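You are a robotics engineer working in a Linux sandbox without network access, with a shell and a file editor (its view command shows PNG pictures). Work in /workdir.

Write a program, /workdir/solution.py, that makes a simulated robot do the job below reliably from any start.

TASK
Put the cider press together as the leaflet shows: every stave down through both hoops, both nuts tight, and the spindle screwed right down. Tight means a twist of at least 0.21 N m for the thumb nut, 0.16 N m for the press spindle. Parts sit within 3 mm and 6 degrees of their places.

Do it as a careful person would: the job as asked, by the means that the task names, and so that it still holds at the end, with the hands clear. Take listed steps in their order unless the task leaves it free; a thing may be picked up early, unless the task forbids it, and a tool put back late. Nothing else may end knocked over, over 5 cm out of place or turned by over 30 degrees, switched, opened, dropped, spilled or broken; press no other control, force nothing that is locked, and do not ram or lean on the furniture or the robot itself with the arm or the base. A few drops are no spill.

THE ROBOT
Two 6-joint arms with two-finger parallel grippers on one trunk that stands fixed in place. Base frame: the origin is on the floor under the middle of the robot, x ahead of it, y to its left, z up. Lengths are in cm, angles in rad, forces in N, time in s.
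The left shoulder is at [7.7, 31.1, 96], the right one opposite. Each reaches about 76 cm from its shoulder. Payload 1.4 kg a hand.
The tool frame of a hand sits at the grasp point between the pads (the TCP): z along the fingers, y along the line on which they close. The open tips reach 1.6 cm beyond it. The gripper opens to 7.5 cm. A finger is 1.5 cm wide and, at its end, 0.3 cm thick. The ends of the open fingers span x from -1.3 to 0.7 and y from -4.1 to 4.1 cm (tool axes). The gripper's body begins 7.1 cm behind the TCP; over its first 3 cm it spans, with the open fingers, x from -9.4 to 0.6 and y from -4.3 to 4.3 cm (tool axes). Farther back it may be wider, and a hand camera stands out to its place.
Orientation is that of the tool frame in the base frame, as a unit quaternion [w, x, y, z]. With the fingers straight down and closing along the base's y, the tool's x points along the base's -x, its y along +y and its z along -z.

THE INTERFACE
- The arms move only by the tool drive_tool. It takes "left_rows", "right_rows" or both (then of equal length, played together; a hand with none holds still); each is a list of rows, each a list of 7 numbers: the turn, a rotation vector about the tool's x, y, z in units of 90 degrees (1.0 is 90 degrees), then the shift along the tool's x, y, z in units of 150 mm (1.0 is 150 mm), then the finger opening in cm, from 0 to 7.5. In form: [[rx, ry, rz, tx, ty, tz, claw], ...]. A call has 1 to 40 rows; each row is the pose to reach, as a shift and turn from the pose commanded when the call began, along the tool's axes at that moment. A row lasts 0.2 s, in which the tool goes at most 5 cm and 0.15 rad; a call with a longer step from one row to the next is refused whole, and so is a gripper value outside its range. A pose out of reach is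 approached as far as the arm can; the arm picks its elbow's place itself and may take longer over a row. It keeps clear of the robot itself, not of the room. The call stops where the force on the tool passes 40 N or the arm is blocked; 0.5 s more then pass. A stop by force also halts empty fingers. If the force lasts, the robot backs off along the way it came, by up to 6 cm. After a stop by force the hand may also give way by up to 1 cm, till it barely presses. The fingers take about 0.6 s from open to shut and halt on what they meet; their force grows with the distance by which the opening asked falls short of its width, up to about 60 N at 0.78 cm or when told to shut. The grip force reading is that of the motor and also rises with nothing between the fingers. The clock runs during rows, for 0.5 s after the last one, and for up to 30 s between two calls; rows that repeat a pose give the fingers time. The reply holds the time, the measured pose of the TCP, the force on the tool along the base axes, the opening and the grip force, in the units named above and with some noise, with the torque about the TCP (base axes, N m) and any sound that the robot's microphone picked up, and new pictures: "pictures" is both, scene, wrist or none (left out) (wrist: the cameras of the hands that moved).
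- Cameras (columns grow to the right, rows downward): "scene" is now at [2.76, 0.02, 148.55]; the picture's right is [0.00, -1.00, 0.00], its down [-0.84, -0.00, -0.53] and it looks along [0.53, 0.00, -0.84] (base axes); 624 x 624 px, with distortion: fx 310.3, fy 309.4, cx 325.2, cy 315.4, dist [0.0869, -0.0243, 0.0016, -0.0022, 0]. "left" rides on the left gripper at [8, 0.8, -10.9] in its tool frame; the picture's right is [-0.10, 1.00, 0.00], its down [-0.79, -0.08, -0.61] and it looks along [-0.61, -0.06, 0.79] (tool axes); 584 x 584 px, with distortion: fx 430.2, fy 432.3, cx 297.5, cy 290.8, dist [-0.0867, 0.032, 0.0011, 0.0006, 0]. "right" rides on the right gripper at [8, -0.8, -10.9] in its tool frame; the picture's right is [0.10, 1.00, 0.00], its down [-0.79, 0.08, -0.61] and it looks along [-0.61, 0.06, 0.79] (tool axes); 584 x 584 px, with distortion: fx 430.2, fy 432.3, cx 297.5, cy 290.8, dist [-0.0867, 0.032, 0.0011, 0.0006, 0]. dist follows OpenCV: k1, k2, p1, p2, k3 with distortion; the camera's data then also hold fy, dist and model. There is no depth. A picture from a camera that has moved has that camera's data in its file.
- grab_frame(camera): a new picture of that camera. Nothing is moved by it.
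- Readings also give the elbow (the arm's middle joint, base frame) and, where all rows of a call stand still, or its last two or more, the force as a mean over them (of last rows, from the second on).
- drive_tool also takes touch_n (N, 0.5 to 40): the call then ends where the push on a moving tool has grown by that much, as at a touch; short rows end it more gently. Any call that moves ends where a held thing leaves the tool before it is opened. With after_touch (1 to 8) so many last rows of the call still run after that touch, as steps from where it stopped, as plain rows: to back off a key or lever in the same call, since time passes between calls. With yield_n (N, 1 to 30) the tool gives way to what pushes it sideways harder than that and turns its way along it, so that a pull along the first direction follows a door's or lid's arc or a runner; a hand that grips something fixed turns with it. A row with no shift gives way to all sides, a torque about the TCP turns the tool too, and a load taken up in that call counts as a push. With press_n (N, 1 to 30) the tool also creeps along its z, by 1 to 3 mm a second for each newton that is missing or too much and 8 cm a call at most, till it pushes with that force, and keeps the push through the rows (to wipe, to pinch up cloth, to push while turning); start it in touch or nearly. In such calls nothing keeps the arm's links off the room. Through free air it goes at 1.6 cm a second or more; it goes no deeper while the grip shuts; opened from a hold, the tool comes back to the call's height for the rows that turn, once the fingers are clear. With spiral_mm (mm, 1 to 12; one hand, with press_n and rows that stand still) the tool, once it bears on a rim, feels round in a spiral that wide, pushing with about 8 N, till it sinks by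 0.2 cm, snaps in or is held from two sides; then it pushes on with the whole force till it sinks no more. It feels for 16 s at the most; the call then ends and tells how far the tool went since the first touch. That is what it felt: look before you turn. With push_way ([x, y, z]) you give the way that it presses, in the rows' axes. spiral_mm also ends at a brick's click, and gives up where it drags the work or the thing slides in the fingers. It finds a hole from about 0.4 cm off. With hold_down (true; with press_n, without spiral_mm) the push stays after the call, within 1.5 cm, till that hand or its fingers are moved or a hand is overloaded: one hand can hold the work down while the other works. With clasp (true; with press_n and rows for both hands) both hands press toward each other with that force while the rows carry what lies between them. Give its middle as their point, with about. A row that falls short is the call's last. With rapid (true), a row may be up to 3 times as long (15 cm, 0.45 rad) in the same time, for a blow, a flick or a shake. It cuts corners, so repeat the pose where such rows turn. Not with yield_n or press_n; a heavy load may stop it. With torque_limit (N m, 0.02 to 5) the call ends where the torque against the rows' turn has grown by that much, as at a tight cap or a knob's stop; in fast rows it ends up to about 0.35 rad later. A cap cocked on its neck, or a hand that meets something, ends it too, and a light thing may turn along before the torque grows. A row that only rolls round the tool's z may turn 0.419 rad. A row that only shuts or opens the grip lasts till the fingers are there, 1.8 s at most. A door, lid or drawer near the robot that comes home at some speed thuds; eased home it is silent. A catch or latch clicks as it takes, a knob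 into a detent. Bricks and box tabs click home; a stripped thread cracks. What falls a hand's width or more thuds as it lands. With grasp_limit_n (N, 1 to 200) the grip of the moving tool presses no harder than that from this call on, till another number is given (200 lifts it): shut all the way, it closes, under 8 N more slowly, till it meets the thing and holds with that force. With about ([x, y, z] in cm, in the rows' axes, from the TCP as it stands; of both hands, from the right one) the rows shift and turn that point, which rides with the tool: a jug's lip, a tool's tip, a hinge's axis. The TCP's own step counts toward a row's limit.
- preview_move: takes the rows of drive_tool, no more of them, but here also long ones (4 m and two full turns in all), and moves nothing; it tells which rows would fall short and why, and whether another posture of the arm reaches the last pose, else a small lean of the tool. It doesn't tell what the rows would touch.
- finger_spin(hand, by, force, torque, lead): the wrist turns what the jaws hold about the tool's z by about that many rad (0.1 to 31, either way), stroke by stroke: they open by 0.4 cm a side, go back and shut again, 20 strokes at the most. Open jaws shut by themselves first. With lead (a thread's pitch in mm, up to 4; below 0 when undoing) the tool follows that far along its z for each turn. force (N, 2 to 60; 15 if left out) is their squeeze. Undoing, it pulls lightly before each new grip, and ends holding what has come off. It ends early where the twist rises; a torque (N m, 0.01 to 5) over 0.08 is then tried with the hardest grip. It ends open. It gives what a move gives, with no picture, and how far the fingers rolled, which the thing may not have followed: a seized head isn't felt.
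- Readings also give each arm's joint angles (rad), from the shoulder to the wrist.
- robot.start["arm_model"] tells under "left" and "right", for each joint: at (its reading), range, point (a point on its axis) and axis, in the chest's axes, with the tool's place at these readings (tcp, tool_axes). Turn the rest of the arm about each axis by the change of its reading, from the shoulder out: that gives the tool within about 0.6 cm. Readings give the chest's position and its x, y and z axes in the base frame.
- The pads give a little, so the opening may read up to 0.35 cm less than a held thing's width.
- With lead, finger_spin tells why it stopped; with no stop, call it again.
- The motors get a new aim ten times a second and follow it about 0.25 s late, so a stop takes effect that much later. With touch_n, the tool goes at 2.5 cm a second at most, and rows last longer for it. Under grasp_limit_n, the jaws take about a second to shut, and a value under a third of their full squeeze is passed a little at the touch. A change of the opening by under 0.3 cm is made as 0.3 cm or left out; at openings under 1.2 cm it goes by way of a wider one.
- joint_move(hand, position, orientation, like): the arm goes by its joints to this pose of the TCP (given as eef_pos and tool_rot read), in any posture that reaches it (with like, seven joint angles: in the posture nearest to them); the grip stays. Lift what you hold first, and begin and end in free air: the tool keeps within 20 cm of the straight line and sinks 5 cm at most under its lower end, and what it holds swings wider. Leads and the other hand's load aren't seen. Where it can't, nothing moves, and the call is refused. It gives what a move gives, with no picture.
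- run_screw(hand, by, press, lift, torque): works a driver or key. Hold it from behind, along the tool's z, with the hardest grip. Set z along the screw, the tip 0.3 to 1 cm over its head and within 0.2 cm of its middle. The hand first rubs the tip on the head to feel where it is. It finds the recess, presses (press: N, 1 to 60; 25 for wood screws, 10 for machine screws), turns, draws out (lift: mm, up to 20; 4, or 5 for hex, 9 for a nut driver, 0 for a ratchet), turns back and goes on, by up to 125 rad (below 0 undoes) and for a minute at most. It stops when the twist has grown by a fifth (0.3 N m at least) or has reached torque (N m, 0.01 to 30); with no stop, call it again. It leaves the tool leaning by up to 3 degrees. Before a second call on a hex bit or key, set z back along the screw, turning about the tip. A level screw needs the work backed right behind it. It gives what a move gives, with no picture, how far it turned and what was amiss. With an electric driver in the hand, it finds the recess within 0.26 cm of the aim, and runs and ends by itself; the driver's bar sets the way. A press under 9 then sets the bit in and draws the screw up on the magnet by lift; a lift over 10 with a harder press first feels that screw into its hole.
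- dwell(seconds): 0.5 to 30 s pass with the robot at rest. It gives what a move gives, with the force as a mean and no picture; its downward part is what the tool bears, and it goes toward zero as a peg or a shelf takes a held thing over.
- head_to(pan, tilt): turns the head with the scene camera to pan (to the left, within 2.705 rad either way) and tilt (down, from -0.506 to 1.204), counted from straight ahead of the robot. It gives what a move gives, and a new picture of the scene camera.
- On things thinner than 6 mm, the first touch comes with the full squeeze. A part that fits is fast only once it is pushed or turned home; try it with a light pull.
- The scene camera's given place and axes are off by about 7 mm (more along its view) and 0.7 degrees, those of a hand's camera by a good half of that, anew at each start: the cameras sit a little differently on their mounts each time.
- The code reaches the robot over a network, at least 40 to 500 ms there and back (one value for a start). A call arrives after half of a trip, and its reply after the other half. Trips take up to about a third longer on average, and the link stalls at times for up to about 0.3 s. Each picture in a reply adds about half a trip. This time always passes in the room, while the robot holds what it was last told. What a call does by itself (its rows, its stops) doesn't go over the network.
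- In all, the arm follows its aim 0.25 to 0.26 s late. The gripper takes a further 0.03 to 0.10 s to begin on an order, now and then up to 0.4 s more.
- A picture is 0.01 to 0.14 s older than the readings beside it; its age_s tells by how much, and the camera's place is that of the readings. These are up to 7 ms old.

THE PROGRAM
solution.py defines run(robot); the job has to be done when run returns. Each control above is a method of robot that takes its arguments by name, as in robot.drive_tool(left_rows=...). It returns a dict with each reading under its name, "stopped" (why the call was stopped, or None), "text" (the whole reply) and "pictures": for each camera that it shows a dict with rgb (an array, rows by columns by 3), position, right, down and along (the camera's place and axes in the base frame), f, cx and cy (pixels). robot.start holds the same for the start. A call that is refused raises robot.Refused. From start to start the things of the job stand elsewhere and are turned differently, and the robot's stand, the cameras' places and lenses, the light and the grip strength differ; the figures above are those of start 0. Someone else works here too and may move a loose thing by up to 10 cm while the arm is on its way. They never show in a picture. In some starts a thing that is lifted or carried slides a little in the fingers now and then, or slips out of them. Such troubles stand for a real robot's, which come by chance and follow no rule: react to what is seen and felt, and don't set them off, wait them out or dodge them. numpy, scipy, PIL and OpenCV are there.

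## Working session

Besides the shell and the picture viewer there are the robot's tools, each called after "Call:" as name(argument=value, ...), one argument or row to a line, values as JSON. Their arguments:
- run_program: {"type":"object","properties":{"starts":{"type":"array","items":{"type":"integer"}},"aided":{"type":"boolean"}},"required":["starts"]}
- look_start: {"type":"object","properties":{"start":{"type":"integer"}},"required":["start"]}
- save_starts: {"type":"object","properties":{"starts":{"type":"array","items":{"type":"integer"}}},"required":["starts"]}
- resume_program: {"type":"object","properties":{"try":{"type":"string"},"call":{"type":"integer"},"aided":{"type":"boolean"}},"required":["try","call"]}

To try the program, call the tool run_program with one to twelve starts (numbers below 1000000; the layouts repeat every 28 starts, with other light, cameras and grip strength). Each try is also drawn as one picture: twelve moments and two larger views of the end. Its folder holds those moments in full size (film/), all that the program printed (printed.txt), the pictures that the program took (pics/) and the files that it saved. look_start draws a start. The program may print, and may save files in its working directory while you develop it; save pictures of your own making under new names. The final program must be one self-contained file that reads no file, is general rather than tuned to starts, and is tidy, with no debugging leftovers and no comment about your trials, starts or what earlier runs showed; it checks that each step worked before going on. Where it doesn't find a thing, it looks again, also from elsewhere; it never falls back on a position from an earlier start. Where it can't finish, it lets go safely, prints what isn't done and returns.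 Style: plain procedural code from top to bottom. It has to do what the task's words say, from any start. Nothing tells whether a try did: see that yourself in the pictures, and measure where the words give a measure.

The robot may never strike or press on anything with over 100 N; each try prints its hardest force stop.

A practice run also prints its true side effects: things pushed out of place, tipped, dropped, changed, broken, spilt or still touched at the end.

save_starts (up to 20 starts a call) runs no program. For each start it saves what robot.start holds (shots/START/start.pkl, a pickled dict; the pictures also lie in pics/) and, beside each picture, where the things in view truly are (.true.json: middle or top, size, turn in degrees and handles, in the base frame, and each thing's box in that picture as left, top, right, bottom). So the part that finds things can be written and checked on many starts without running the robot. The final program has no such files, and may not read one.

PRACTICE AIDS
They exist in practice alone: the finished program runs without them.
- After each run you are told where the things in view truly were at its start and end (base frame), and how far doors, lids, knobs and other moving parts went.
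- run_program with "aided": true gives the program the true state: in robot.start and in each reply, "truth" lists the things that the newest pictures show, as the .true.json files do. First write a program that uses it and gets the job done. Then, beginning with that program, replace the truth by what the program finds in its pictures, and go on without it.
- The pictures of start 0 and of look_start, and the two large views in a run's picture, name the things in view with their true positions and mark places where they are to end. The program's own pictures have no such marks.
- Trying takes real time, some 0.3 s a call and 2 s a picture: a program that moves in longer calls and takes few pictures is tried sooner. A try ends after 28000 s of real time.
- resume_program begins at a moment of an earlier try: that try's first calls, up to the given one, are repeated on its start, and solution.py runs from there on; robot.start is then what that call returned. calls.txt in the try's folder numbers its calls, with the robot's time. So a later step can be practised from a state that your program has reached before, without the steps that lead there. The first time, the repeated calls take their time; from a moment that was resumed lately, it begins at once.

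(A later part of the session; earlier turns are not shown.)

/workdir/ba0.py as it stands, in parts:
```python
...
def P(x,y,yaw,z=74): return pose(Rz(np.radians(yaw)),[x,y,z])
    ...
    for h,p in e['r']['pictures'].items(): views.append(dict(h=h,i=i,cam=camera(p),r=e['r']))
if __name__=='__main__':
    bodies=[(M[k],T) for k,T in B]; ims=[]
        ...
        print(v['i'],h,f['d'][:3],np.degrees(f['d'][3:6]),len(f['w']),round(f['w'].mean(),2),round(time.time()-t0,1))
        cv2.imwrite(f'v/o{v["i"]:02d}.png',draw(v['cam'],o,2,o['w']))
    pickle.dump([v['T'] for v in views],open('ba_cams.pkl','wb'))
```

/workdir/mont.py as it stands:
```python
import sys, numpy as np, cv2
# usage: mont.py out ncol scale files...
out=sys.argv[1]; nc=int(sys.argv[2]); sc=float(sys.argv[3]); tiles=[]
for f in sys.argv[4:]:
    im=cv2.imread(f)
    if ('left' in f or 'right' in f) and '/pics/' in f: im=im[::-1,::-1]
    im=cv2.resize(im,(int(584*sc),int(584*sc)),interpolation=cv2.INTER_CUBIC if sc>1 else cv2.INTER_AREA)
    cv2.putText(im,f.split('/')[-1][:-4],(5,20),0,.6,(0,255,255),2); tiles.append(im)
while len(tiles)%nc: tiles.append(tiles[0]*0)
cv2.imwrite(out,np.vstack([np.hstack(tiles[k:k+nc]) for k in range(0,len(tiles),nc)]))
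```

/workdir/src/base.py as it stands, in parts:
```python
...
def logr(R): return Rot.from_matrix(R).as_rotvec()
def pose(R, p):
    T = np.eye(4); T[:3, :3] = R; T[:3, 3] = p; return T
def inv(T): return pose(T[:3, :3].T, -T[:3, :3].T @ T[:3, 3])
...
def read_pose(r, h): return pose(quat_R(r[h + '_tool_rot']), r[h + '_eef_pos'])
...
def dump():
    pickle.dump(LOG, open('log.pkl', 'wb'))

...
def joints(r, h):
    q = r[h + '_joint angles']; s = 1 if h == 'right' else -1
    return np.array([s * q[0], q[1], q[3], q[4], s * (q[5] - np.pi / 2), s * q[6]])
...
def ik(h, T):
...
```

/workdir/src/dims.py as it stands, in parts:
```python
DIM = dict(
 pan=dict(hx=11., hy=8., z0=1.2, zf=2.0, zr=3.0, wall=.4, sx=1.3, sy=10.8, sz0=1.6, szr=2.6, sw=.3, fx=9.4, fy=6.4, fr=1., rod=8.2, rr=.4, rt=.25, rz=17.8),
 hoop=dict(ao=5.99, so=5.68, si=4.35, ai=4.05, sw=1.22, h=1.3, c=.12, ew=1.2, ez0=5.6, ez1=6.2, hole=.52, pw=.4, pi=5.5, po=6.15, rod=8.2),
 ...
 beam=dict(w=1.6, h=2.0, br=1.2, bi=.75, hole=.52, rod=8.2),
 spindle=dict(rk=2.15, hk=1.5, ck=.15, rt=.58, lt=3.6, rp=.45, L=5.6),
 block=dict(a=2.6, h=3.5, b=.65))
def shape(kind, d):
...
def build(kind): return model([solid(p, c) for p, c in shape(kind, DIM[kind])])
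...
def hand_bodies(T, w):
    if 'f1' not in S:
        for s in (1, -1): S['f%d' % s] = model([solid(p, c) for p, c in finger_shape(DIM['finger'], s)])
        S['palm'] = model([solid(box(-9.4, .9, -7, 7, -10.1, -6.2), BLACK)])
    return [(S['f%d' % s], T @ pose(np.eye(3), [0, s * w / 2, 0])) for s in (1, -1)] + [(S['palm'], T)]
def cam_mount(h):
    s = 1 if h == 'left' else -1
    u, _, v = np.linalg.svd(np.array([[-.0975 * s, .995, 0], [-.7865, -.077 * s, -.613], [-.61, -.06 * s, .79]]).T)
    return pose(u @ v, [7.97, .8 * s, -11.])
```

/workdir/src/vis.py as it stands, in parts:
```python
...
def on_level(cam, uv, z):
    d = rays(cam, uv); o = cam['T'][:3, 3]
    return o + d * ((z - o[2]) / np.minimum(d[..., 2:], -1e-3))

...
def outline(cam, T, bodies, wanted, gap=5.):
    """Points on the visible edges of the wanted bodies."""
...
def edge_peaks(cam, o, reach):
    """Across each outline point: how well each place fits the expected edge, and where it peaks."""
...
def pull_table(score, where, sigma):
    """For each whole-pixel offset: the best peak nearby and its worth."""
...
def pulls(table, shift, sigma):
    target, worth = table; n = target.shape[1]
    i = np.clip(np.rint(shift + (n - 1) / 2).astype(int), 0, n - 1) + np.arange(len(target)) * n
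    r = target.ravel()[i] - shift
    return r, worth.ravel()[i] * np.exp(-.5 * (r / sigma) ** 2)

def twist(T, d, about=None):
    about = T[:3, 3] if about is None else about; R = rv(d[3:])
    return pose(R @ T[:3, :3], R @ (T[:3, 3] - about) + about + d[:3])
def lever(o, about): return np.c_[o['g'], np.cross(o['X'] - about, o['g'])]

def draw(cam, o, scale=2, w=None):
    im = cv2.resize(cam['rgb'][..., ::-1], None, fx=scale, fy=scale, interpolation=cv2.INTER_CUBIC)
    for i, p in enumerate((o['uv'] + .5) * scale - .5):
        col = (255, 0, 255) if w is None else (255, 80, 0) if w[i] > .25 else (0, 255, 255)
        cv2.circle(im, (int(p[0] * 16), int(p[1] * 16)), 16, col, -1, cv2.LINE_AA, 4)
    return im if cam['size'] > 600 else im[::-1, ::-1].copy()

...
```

View /workdir/v/a.png

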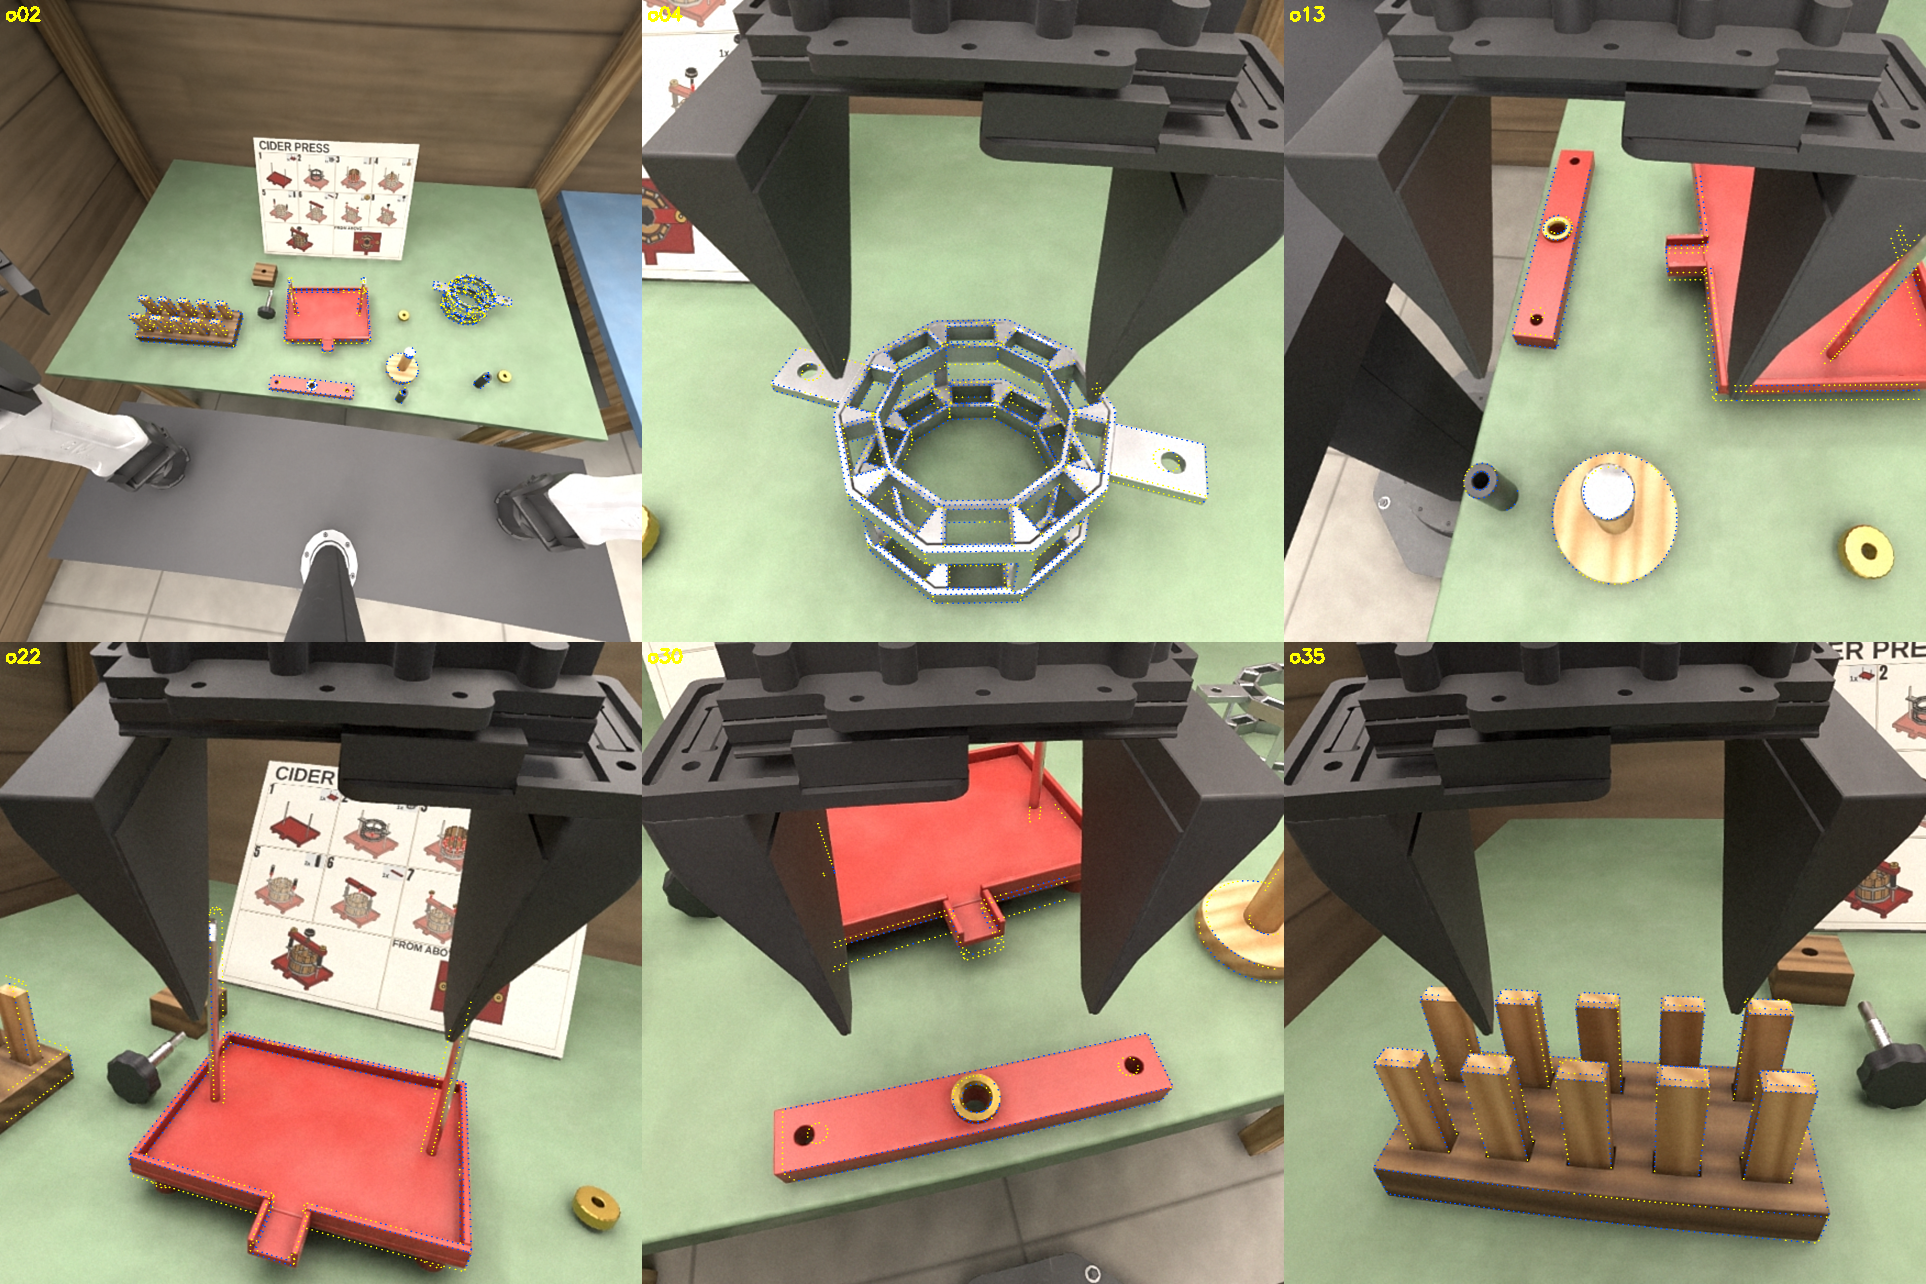

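```bash
cd /workdir; cat > ba1.py <<'E'
exec(open('ba0.py').read().split("if __name__")[0])
import copy, json
Ts=pickle.load(open('ba_cams.pkl','rb'))
for v,T in zip(views,Ts): v['T']=T
def pt(i,u,w,z):
    v=[v for v in views if v['i']==i][0]; c=dict(v['cam'],T=v['T']); return on_level(c,[583-u,583-w],z)
if os.path.exists('ba_state.pkl') and 'new' not in sys.argv:
    B,Ts,D=pickle.load(open('ba_state.pkl','rb'))
    for v,T in zip(views,Ts): v['T']=T
    for k in D:
        for n in D[k]:
            if k in DIM and n in DIM[k] and k!='finger' and f'{k}.{n}' not in sys.argv: DIM[k][n]=D[k][n]
else:
    DIM['pan'].update(rod=8.4,zf=2.6,zr=3.6,z0=1.8,sz0=2.2,szr=3.2); DIM['hoop']['rod']=8.4; DIM['beam']['rod']=8.4
    p=pt(16,435,382,75.6); B.append(('nut',P(p[0],p[1],0)))
    p=pt(6,284,226,75.6); B.append(('nut',P(p[0],p[1],0)))
    p=pt(43,112,372,77.5); a=pt(43,38,398,77.5); b=pt(43,125,441,77.5); B.append(('block',P(p[0],p[1],np.degrees(np.arctan2(b[1]-a[1],b[0]-a[0])))))
    a=pt(43,230,369,74.45); b=pt(43,362,412,76.1); z=(b-a)/np.linalg.norm(b-a); x=np.cross([0,0,1],z); x/=np.linalg.norm(x)
    B.append(('spindle',pose(np.c_[x,np.cross(z,x),z],a))); print(np.linalg.norm(b-a))
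    B0=None
B0=copy.deepcopy(B)
names=[(k,n) for k in DIM if k!='finger' for n in DIM[k] if (k,n) not in [('pan','hx'),('stave','a'),('stave','b'),('plunger','r')]]
D0=copy.deepcopy(DIM)
nv,nb=len(views),len(B); N=6*nv+6*nb+len(names)
for sigma in [float(a) for a in sys.argv[1].split(',')]:
    M={k:build(k) for k in DIM if k!='finger'}; dP={}
    for k,n in names:
        d=dict(DIM[k]); d[n]+=1e-3; dP[k,n]=(np.vstack([p for p,c in shape(k,d)])-M[k]['points'])/1e-3
    H=np.zeros((N,N)); g=np.zeros(N); tot=[]
    bodies=[(M[k],T) for k,T in B]
    for i,v in enumerate(views):
        h=v['h']; hid=[] if h=='scene' else hand_bodies(v['T']@inv(cam_mount(h)),7.5)
        o=outline(v['cam'],v['T'],bodies+hid,list(range(nb)),3.)
        sc,wh=edge_peaks(v['cam'],o,int(3*sigma+2)); r,w=pulls(pull_table(sc,wh,sigma),np.zeros(len(sc)),sigma); o['w']=w; o['r']=r; v['o']=o
        J=np.zeros((len(r),N)); J[:,6*i:6*i+6]=-lever(o,v['T'][:3,3])
        for j,(k,T) in enumerate(B):
            m=o['body']==j; J[m,6*(nv+j):6*(nv+j)+6]=lever(o,T[:3,3])[m]
            for q,(kk,n) in enumerate(names):
                if kk==k:
                    d=dP[k,n]; s=o['s'][m,None]; J[m,6*(nv+nb)+q]=(((1-s)*d[o['ends'][m,0]]+s*d[o['ends'][m,1]])@T[:3,:3].T*o['g'][m]).sum(1)
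        ww=w/(1.5*sigma)**2; H+=(J.T*ww)@J; g+=J.T@(ww*r); tot.append(w.mean())
        s=np.array([1.]*3+[.05]*3); dd=np.r_[v['T'][:3,3]-v['cam']['T'][:3,3],logr(v['T'][:3,:3]@v['cam']['T'][:3,:3].T)]
        H[6*i:6*i+6,6*i:6*i+6]+=np.diag(s**-2); g[6*i:6*i+6]-=dd/s**2
    for j,(k,T) in enumerate(B):
        s=np.array([.03,.03,1e-3,1e-4,1e-4,.006]); T0=B0[j][1]
        if k in('nut','block','rack','pan'): s[[0,1,5]]=[1,1,.1]
        if k=='stave': s[[3,4,5]]=.01
        if k=='spindle': s=np.array([1,1,.3,.2,.2,.2])
        dd=np.r_[T[:3,3]-T0[:3,3],logr(T[:3,:3]@T0[:3,:3].T)]; a=6*(nv+j)
        H[a:a+6,a:a+6]+=np.diag(s**-2.); g[a:a+6]-=dd/s**2
    for q,(k,n) in enumerate(names): H[6*(nv+nb)+q,6*(nv+nb)+q]+=1/(.06 if n in('c','cz','ck','rt','rz','sw','wall') else .2)**2
    x=np.linalg.solve(H,g)
    for i,v in enumerate(views): v['T']=twist(v['T'],x[6*i:6*i+6])
    B=[(k,twist(T,x[6*(nv+j):6*(nv+j)+6])) for j,(k,T) in enumerate(B)]
    for q,(k,n) in enumerate(names): DIM[k][n]+=x[6*(nv+nb)+q]
    print(sigma,round(np.mean(tot),3),end='; ')
print(np.array(tot))
for k in DIM:
    if k!='finger': print(' %s=dict(%s),'%(k,', '.join('%s=%.2f'%a for a in DIM[k].items())))
print([(k,T[:3,3],round(np.degrees(np.arctan2(T[1,0],T[0,0])),1)) for k,T in B if k!='stave'])
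pickle.dump((B,[v['T'] for v in views],DIM),open('ba_state.pkl','wb'))
for v in views: cv2.imwrite(f'v/o{v["i"]:02d}.png',draw(v['cam'],v['o'],2,v['o']['w']))
E
export OMP_NUM_THREADS=1; time python3 ba1.py 6,6,6,4,4,4,4,3,3,3,2,2,2,2,1.5,1.5,1,1,1 new;  python3 mont.py v/a.png 3 1.1 v/o27.png v/o09.png v/o14.png v/o22.png v/o30.png v/o43.png
```

```text
8.410770462420702
6.0 0.574; 6.0 0.616; 6.0 0.632; 4.0 0.62; 4.0 0.634; 4.0 0.639; 4.0 0.639; 3.0 0.624; 3.0 0.624; 3.0 0.625; 2.0 0.6; 2.0 0.602; 2.0 0.603; 2.0 0.603; 1.5 0.58; 1.5 0.581; 1.0 0.54; 1.0 0.544; 1.0 0.545; [0.45 0.53 0.5  0.51 0.54 0.5  0.55 0.44 0.42 0.61 0.6  0.47 0.47 0.46 0.39 0.52 0.21 0.59 0.57 0.6  0.54 0.55 0.55 0.69 0.64 0.71 0.75 0.69 0.56 0.54 0.57 0.56 0.58
 0.6  0.56 0.57 0.55]
 pan=dict(hx=11.00, hy=7.98, z0=2.40, zf=3.49, zr=3.94, wall=-0.00, sx=1.49, sy=10.77, sz0=2.43, szr=3.72, sw=0.31, fx=9.27, fy=6.25, fr=0.90, rod=8.52, rr=0.38, rt=0.30, rz=17.84),
 hoop=dict(ao=6.02, so=5.70, si=4.31, ai=4.05, sw=1.24, h=1.19, c=0.07, ew=1.28, ez0=5.65, ez1=6.19, hole=0.49, pw=0.39, pi=5.83, po=6.13, rod=8.51),
 stave=dict(a=1.15, b=0.60, c=-0.00, cz=0.08),
 rack=dict(hx=12.02, hy=4.79, h=2.83, dx=4.60, dy=2.60),
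 plunger=dict(r=3.90, h=1.50, s=1.18, cap=9.61, rc=1.19),
 sleeve=dict(r=0.98, b=0.50),
 nut=dict(r=1.42, b=0.45, c=0.01),
 beam=dict(w=1.60, h=1.74, br=1.20, bi=0.81, hole=0.49, rod=8.50),
 spindle=dict(rk=2.31, hk=1.41, ck=-0.00, rt=0.55, lt=3.03, rp=0.46, L=5.39),
 block=dict(a=2.98, h=3.35, b=0.66),
[('pan', array([46.52,  7.13, 74.  ]), np.float64(-82.7)), ('hoop', array([ 55.42, -30.  ,  74.  ]), np.float64(-99.6)), ('plunger', array([ 34.12, -13.12,  74.  ]), np.float64(0.1)), ('beam', array([26.49,  8.39, 74.  ]), np.float64(89.7)), ('sleeve', array([ 32.6 , -31.63,  74.  ]), np.float64(0.0)), ('sleeve', array([ 26.46, -12.79,  74.  ]), np.float64(-0.0)), ('rack', array([39.31, 42.1 , 74.  ]), np.float64(-87.5)), ('nut', array([ 35.04, -37.58,  74.  ]), np.float64(-1.7)), ('nut', array([ 49.4, -13.4,  74. ]), np.float64(0.8)), ('block', array([58.1 , 27.01, 74.  ]), np.float64(179.9)), ('spindle', array([52.48, 23.78, 76.23]), np.float64(-88.4))]
real	0m52.195s
user	0m50.058s
sys	0m1.075s
```

View /workdir/v/a.png

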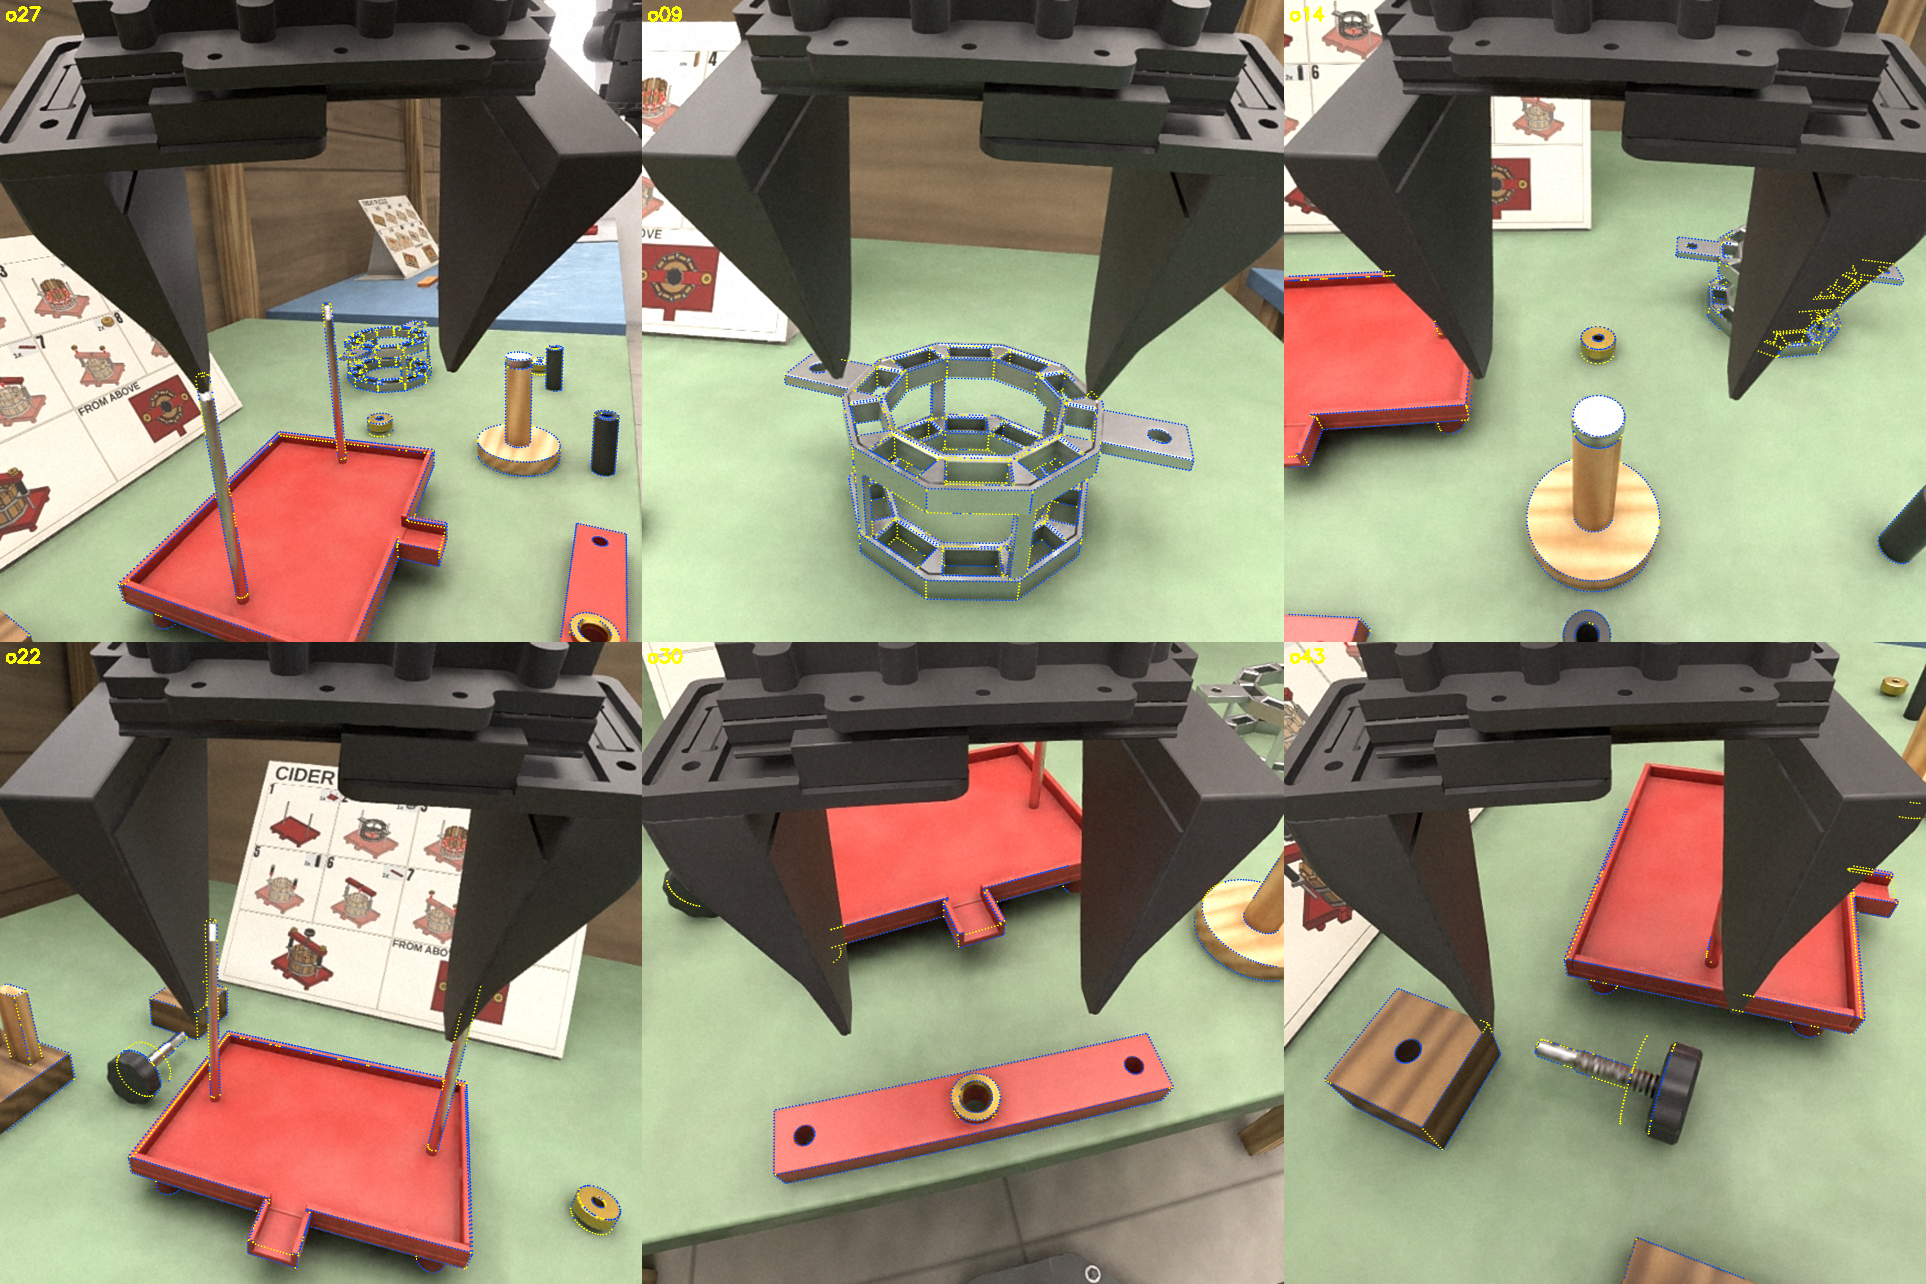

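```bash
cd /workdir; export OMP_NUM_THREADS=1; sed -i 's/z0=1.2, zf=2.0, zr=3.0, wall=.4/z0=2.4, zf=3.0, zr=4.0, wall=.3/; s/ck=.15, rt=.58, lt=3.6, rp=.45, L=5.6/ck=.15, rt=.58, lt=4.1, rp=.45, L=6.3/' src/dims.py
sed -i "s/('plunger','r')\]/('plunger','r'),('stave','c'),('stave','cz'),('spindle','ck'),('nut','c')]/" ba1.py
python3 ba1.py 2,2,2,1.5,1.5,1,1,1 pan.zf pan.wall pan.zr spindle.L spindle.lt spindle.ck stave.c stave.cz nut.c nut.r | tail -11
python3 - <<'E'
import cv2,numpy as np
def c(i,x,y,w,h,s): return cv2.resize(cv2.imread(f'v/o{i:02d}.png')[2*y:2*(y+h),2*x:2*(x+w)],None,fx=s,fy=s,interpolation=cv2.INTER_CUBIC)
cv2.imwrite('v/a.png',np.vstack([np.hstack([c(43,215,330,200,150,1.5),c(42,200,300,200,150,1.5),c(38,150,330,200,150,1.5)]),np.hstack([c(22,110,430,200,150,1.5),c(17,330,434,200,150,1.5),c(9,230,340,200,150,1.5)])]))
E
cat > ba2.py <<'E'
exec(open('ba0.py').read().split("if __name__")[0])
B,Ts,D=pickle.load(open('ba_state.pkl','rb'))
for v,T in zip(views,Ts):
    if v['h']=='scene': continue
    h=v['h']; R=read_pose(v['r'],h); Tt=T@inv(inv(R)@v['cam']['T']); q=joints(v['r'],h)
    dq=ik(h,Tt)-ik(h,R) if ik(h,Tt) is not None else np.zeros(6)
    print(v['i'],h[0],'q',q,'tcp',Tt[:3,3]-R[:3,3],'rot(tool)',np.degrees(logr(R[:3,:3].T@Tt[:3,:3])),'dq',np.degrees(dq).round(1))
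E
python3 ba2.py
```

```text
 pan=dict(hx=11.00, hy=7.99, z0=2.37, zf=2.90, zr=3.89, wall=0.42, sx=1.49, sy=10.82, sz0=2.46, szr=3.74, sw=0.38, fx=9.26, fy=6.25, fr=0.91, rod=8.52, rr=0.37, rt=0.29, rz=17.83),
 hoop=dict(ao=6.02, so=5.68, si=4.34, ai=4.04, sw=1.22, h=1.19, c=0.09, ew=1.28, ez0=5.64, ez1=6.18, hole=0.49, pw=0.39, pi=5.83, po=6.14, rod=8.51),
 stave=dict(a=1.15, b=0.60, c=0.20, cz=0.20),
 rack=dict(hx=11.98, hy=4.78, h=2.74, dx=4.60, dy=2.60),
 plunger=dict(r=3.90, h=1.49, s=1.19, cap=9.61, rc=1.19),
 sleeve=dict(r=0.98, b=0.50),
 nut=dict(r=1.48, b=0.46, c=0.10),
 beam=dict(w=1.60, h=1.74, br=1.20, bi=0.81, hole=0.49, rod=8.51),
 spindle=dict(rk=2.32, hk=1.56, ck=0.15, rt=0.56, lt=4.23, rp=0.47, L=6.55),
 block=dict(a=2.99, h=3.32, b=0.66),
[('pan', array([46.52,  7.14, 74.  ]), np.float64(-82.7)), ('hoop', array([ 55.43, -30.02,  74.  ]), np.float64(-99.6)), ('plunger', array([ 34.11, -13.13,  74.  ]), np.float64(0.1)), ('beam', array([26.47,  8.38, 74.  ]), np.float64(89.7)), ('sleeve', array([ 32.61, -31.65,  74.  ]), np.float64(0.0)), ('sleeve', array([ 26.44, -12.8 ,  74.  ]), np.float64(0.0)), ('rack', array([39.3 , 42.05, 74.  ]), np.float64(-87.5)), ('nut', array([ 35.01, -37.61,  74.  ]), np.float64(-3.4)), ('nut', array([ 49.42, -13.41,  74.  ]), np.float64(1.6)), ('block', array([58.05, 27.02, 74.  ]), np.float64(-180.0)), ('spindle', array([52.4 , 23.81, 76.29]), np.float64(-88.1))]
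3 r q [ 0.    0.78  0.82  1.37 -0.    0.  ] tcp [0.22 0.02 0.08] rot(tool) [-2.4   1.18 -2.57] dq [-0.6  3.2 -5.8  3.9 -2.5 -3.2]
4 r q [ 0.    0.84  1.03  1.1  -0.    0.  ] tcp [0.22 0.12 0.05] rot(tool) [-2.41  1.25 -2.67] dq [-0.4  2.5 -4.5  3.3 -2.4 -3.1]
5 r q [-0.02  0.88  0.95  1.2  -0.13 -0.89] tcp [0.11 0.31 0.02] rot(tool) [-2.73 -1.01 -2.46] dq [-0.4  2.2 -4.   3.5 -2.5 -3.1]
6 r q [ 0.07  0.97  0.8   1.38 -0.   -1.67] tcp [-0.11  0.08 -0.17] rot(tool) [-1.5  -2.65 -2.44] dq [-0.8  2.2 -4.1  3.8 -2.4 -3.3]
7 r q [0.02 0.89 0.94 1.2  0.14 0.89] tcp [ 0.2  -0.07  0.06] rot(tool) [-0.46  2.47 -3.01] dq [-0.7  3.2 -5.9  3.9 -2.2 -3.5]
8 r q [-0.07  0.97  0.8   1.38  0.    1.67] tcp [ 0.1  -0.18  0.14] rot(tool) [ 1.34  1.76 -2.68] dq [-0.8  3.8 -7.1  4.5 -1.8 -3.5]
9 r q [0.   0.37 1.88 0.38 0.   0.  ] tcp [ 0.07 -0.01 -0.14] rot(tool) [-2.15  1.26 -2.6 ] dq [-0.6  1.2 -1.7  1.9 -2.4 -3.2]
10 r q [ 0.    0.13  2.37 -0.13  0.    0.  ] tcp [ 0.02  0.12 -0.3 ] rot(tool) [-2.08  1.27 -2.83] dq [-0.5  1.  -1.2  1.5 -2.4 -3.2]
12 r q [ 0.54  0.38  1.48  1.28 -0.    0.  ] tcp [ 0.26 -0.02  0.02] rot(tool) [-2.02  1.17 -2.68] dq [-0.8  1.7 -2.2  1.8 -2.  -3.5]
13 r q [ 0.77  0.49  1.38  1.4   0.13 -0.81] tcp [ 0.12 -0.15 -0.24] rot(tool) [-2.58 -0.63 -2.53] dq [-1.   1.1 -1.3  1.5 -2.1 -3.4]
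14 r q [0.62 0.07 1.94 0.94 0.18 0.76] tcp [ 0.13 -0.25 -0.09] rot(tool) [-0.29  2.17 -3.19] dq [-1.1  1.6 -1.5  1.2 -1.8 -4.1]
15 r q [-0.06  0.16  1.85  1.13  0.    0.  ] tcp [0.31 0.26 0.04] rot(tool) [-2.53  0.64 -2.48] dq [-0.5  1.3 -1.4  0.9 -2.5 -3. ]
16 r q [-0.06  0.27  2.06  0.82  0.    0.  ] tcp [0.36 0.28 0.06] rot(tool) [-2.37  0.73 -2.52] dq [-0.3  1.3 -1.7  1.2 -2.3 -2.9]
17 r q [ 0.07  0.22  2.16  0.76  0.   -0.91] tcp [ 0.09  0.4  -0.09] rot(tool) [-2.39 -1.23 -2.46] dq [-0.4  0.9 -1.1  1.4 -2.4 -2.9]
18 r q [-0.06  0.59  1.72  1.09  0.   -0.01] tcp [0.55 0.34 0.06] rot(tool) [-2.67  0.27 -2.76] dq [-0.3  1.3 -2.1  1.2 -2.6 -3. ]
19 r q [-0.07  0.12  2.27  0.67  0.15  1.03] tcp [ 0.49 -0.29 -0.78] rot(tool) [-1.41  1.28  0.02] dq [-1.7  1.7  0.3 -2.7 -2.  -1.7]
21 r q [0.76 0.5  1.13 1.17 0.   0.01] tcp [ 0.2  -0.29 -0.3 ] rot(tool) [-1.72  1.6  -3.02] dq [-0.8  1.7 -2.1  2.1 -1.9 -3.8]
22 r q [0.99 0.35 1.45 0.94 0.35 0.68] tcp [ 0.31 -0.51 -0.55] rot(tool) [-0.07  2.35 -3.76] dq [-1.1  1.5 -1.3  1.4 -1.9 -4.2]
23 r q [ 0.48  0.02  1.96  0.56 -0.38 -0.5 ] tcp [ 0.05 -0.28 -0.23] rot(tool) [-2.18  0.35 -2.28] dq [-1.   1.  -0.9  1.8 -2.3 -3.8]
25 l q [-0.53  0.14  1.59  1.05  0.   -0.  ] tcp [0.39 0.74 0.05] rot(tool) [-0.43  0.74  4.81] dq [ 0.6  0.6 -0.9  1.  -0.3  5.4]
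26 l q [-0.83  0.04  1.82  0.91 -0.37 -0.75] tcp [ 0.03  1.   -0.03] rot(tool) [-1.08  0.24  5.23] dq [ 0.4 -0.1  0.2  0.8 -0.5  5.3]
27 l q [-0.16 -0.29  2.21  0.66  0.43  0.59] tcp [ 0.54  0.61 -0.11] rot(tool) [0.09 0.48 4.29] dq [ 0.9  1.  -0.7  0.6  0.3  5.3]
28 l q [-0.81  0.19  1.65  1.3   0.   -0.  ] tcp [0.85 0.61 0.1 ] rot(tool) [-0.58  0.57  4.65] dq [ 0.9  0.8 -1.1  0.8 -0.6  5.5]
29 l q [-0.76  0.18  1.75  1.22  0.   -0.65] tcp [0.4  0.88 0.15] rot(tool) [-1.07  0.23  4.7 ] dq [ 0.7  0.5 -0.8  1.2 -0.8  5.4]
30 l q [-0.73  0.28  1.94  0.92  0.   -0.7 ] tcp [0.35 0.86 0.16] rot(tool) [-1.26  0.18  4.71] dq [ 0.6  0.5 -0.9  1.4 -0.9  5.3]
31 l q [-0.84  0.3   1.92  0.92 -0.    0.31] tcp [1.2  0.45 0.12] rot(tool) [-0.22  0.92  4.43] dq [ 1.2  1.3 -1.9  1.4 -0.5  5.7]
32 l q [-0.61  0.63  1.7   1.03  0.14 -0.57] tcp [0.65 0.84 0.07] rot(tool) [-0.97  0.02  4.41] dq [ 0.8  0.8 -1.5  1.3 -1.   5.3]
34 l q [ 0.35  0.42  1.35  1.38  0.   -0.  ] tcp [-0.2   0.41  0.17] rot(tool) [0.16 0.36 4.39] dq [ 0.2  0.2 -0.7  0.8  0.1  4.6]
35 l q [ 0.34 -0.06  2.14  0.71 -0.   -0.  ] tcp [-0.33  0.31  0.08] rot(tool) [0.04 0.56 4.35] dq [ 0.2 -0.  -0.2  0.8  0.1  4.5]
36 l q [ 0.27  0.28  1.7   1.11 -0.17 -1.29] tcp [-0.85 -0.4   0.19] rot(tool) [-0.6   0.16  4.58] dq [-0.5 -0.7  0.6  0.9 -0.1  4. ]
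37 l q [0.43 0.28 1.7  1.11 0.16 1.3 ] tcp [0.7  0.01 0.14] rot(tool) [ 0.7  -0.35  4.42] dq [-0.3  1.1 -1.8  1.3  0.5  4.2]
38 l q [0.35 0.53 1.54 1.07 0.   0.  ] tcp [-0.11  0.36  0.19] rot(tool) [0.17 0.39 4.45] dq [ 0.1  0.3 -0.8  0.9  0.1  4.6]
40 l q [-0.14  0.36  1.56  1.04  0.    0.  ] tcp [0.14 0.7  0.11] rot(tool) [-0.17  0.57  4.61] dq [ 0.5  0.6 -1.   1.  -0.1  5.1]
41 l q [-0.14  0.7   1.31  1.13  0.    0.  ] tcp [0.28 0.6  0.21] rot(tool) [-0.14  0.35  4.66] dq [ 0.3  0.7 -1.6  1.2 -0.2  5. ]
42 l q [-0.09  0.66  1.38  1.1   0.   -0.99] tcp [-0.47  0.29  0.2 ] rot(tool) [-0.95  0.05  4.65] dq [-0.1  0.2 -0.8  1.4 -0.5  4.5]
43 l q [-0.18  0.67  1.36  1.07 -0.    0.81] tcp [0.97 0.47 0.18] rot(tool) [ 0.15 -0.22  4.28] dq [ 0.6  1.4 -2.7  1.3  0.3  4.9]
```

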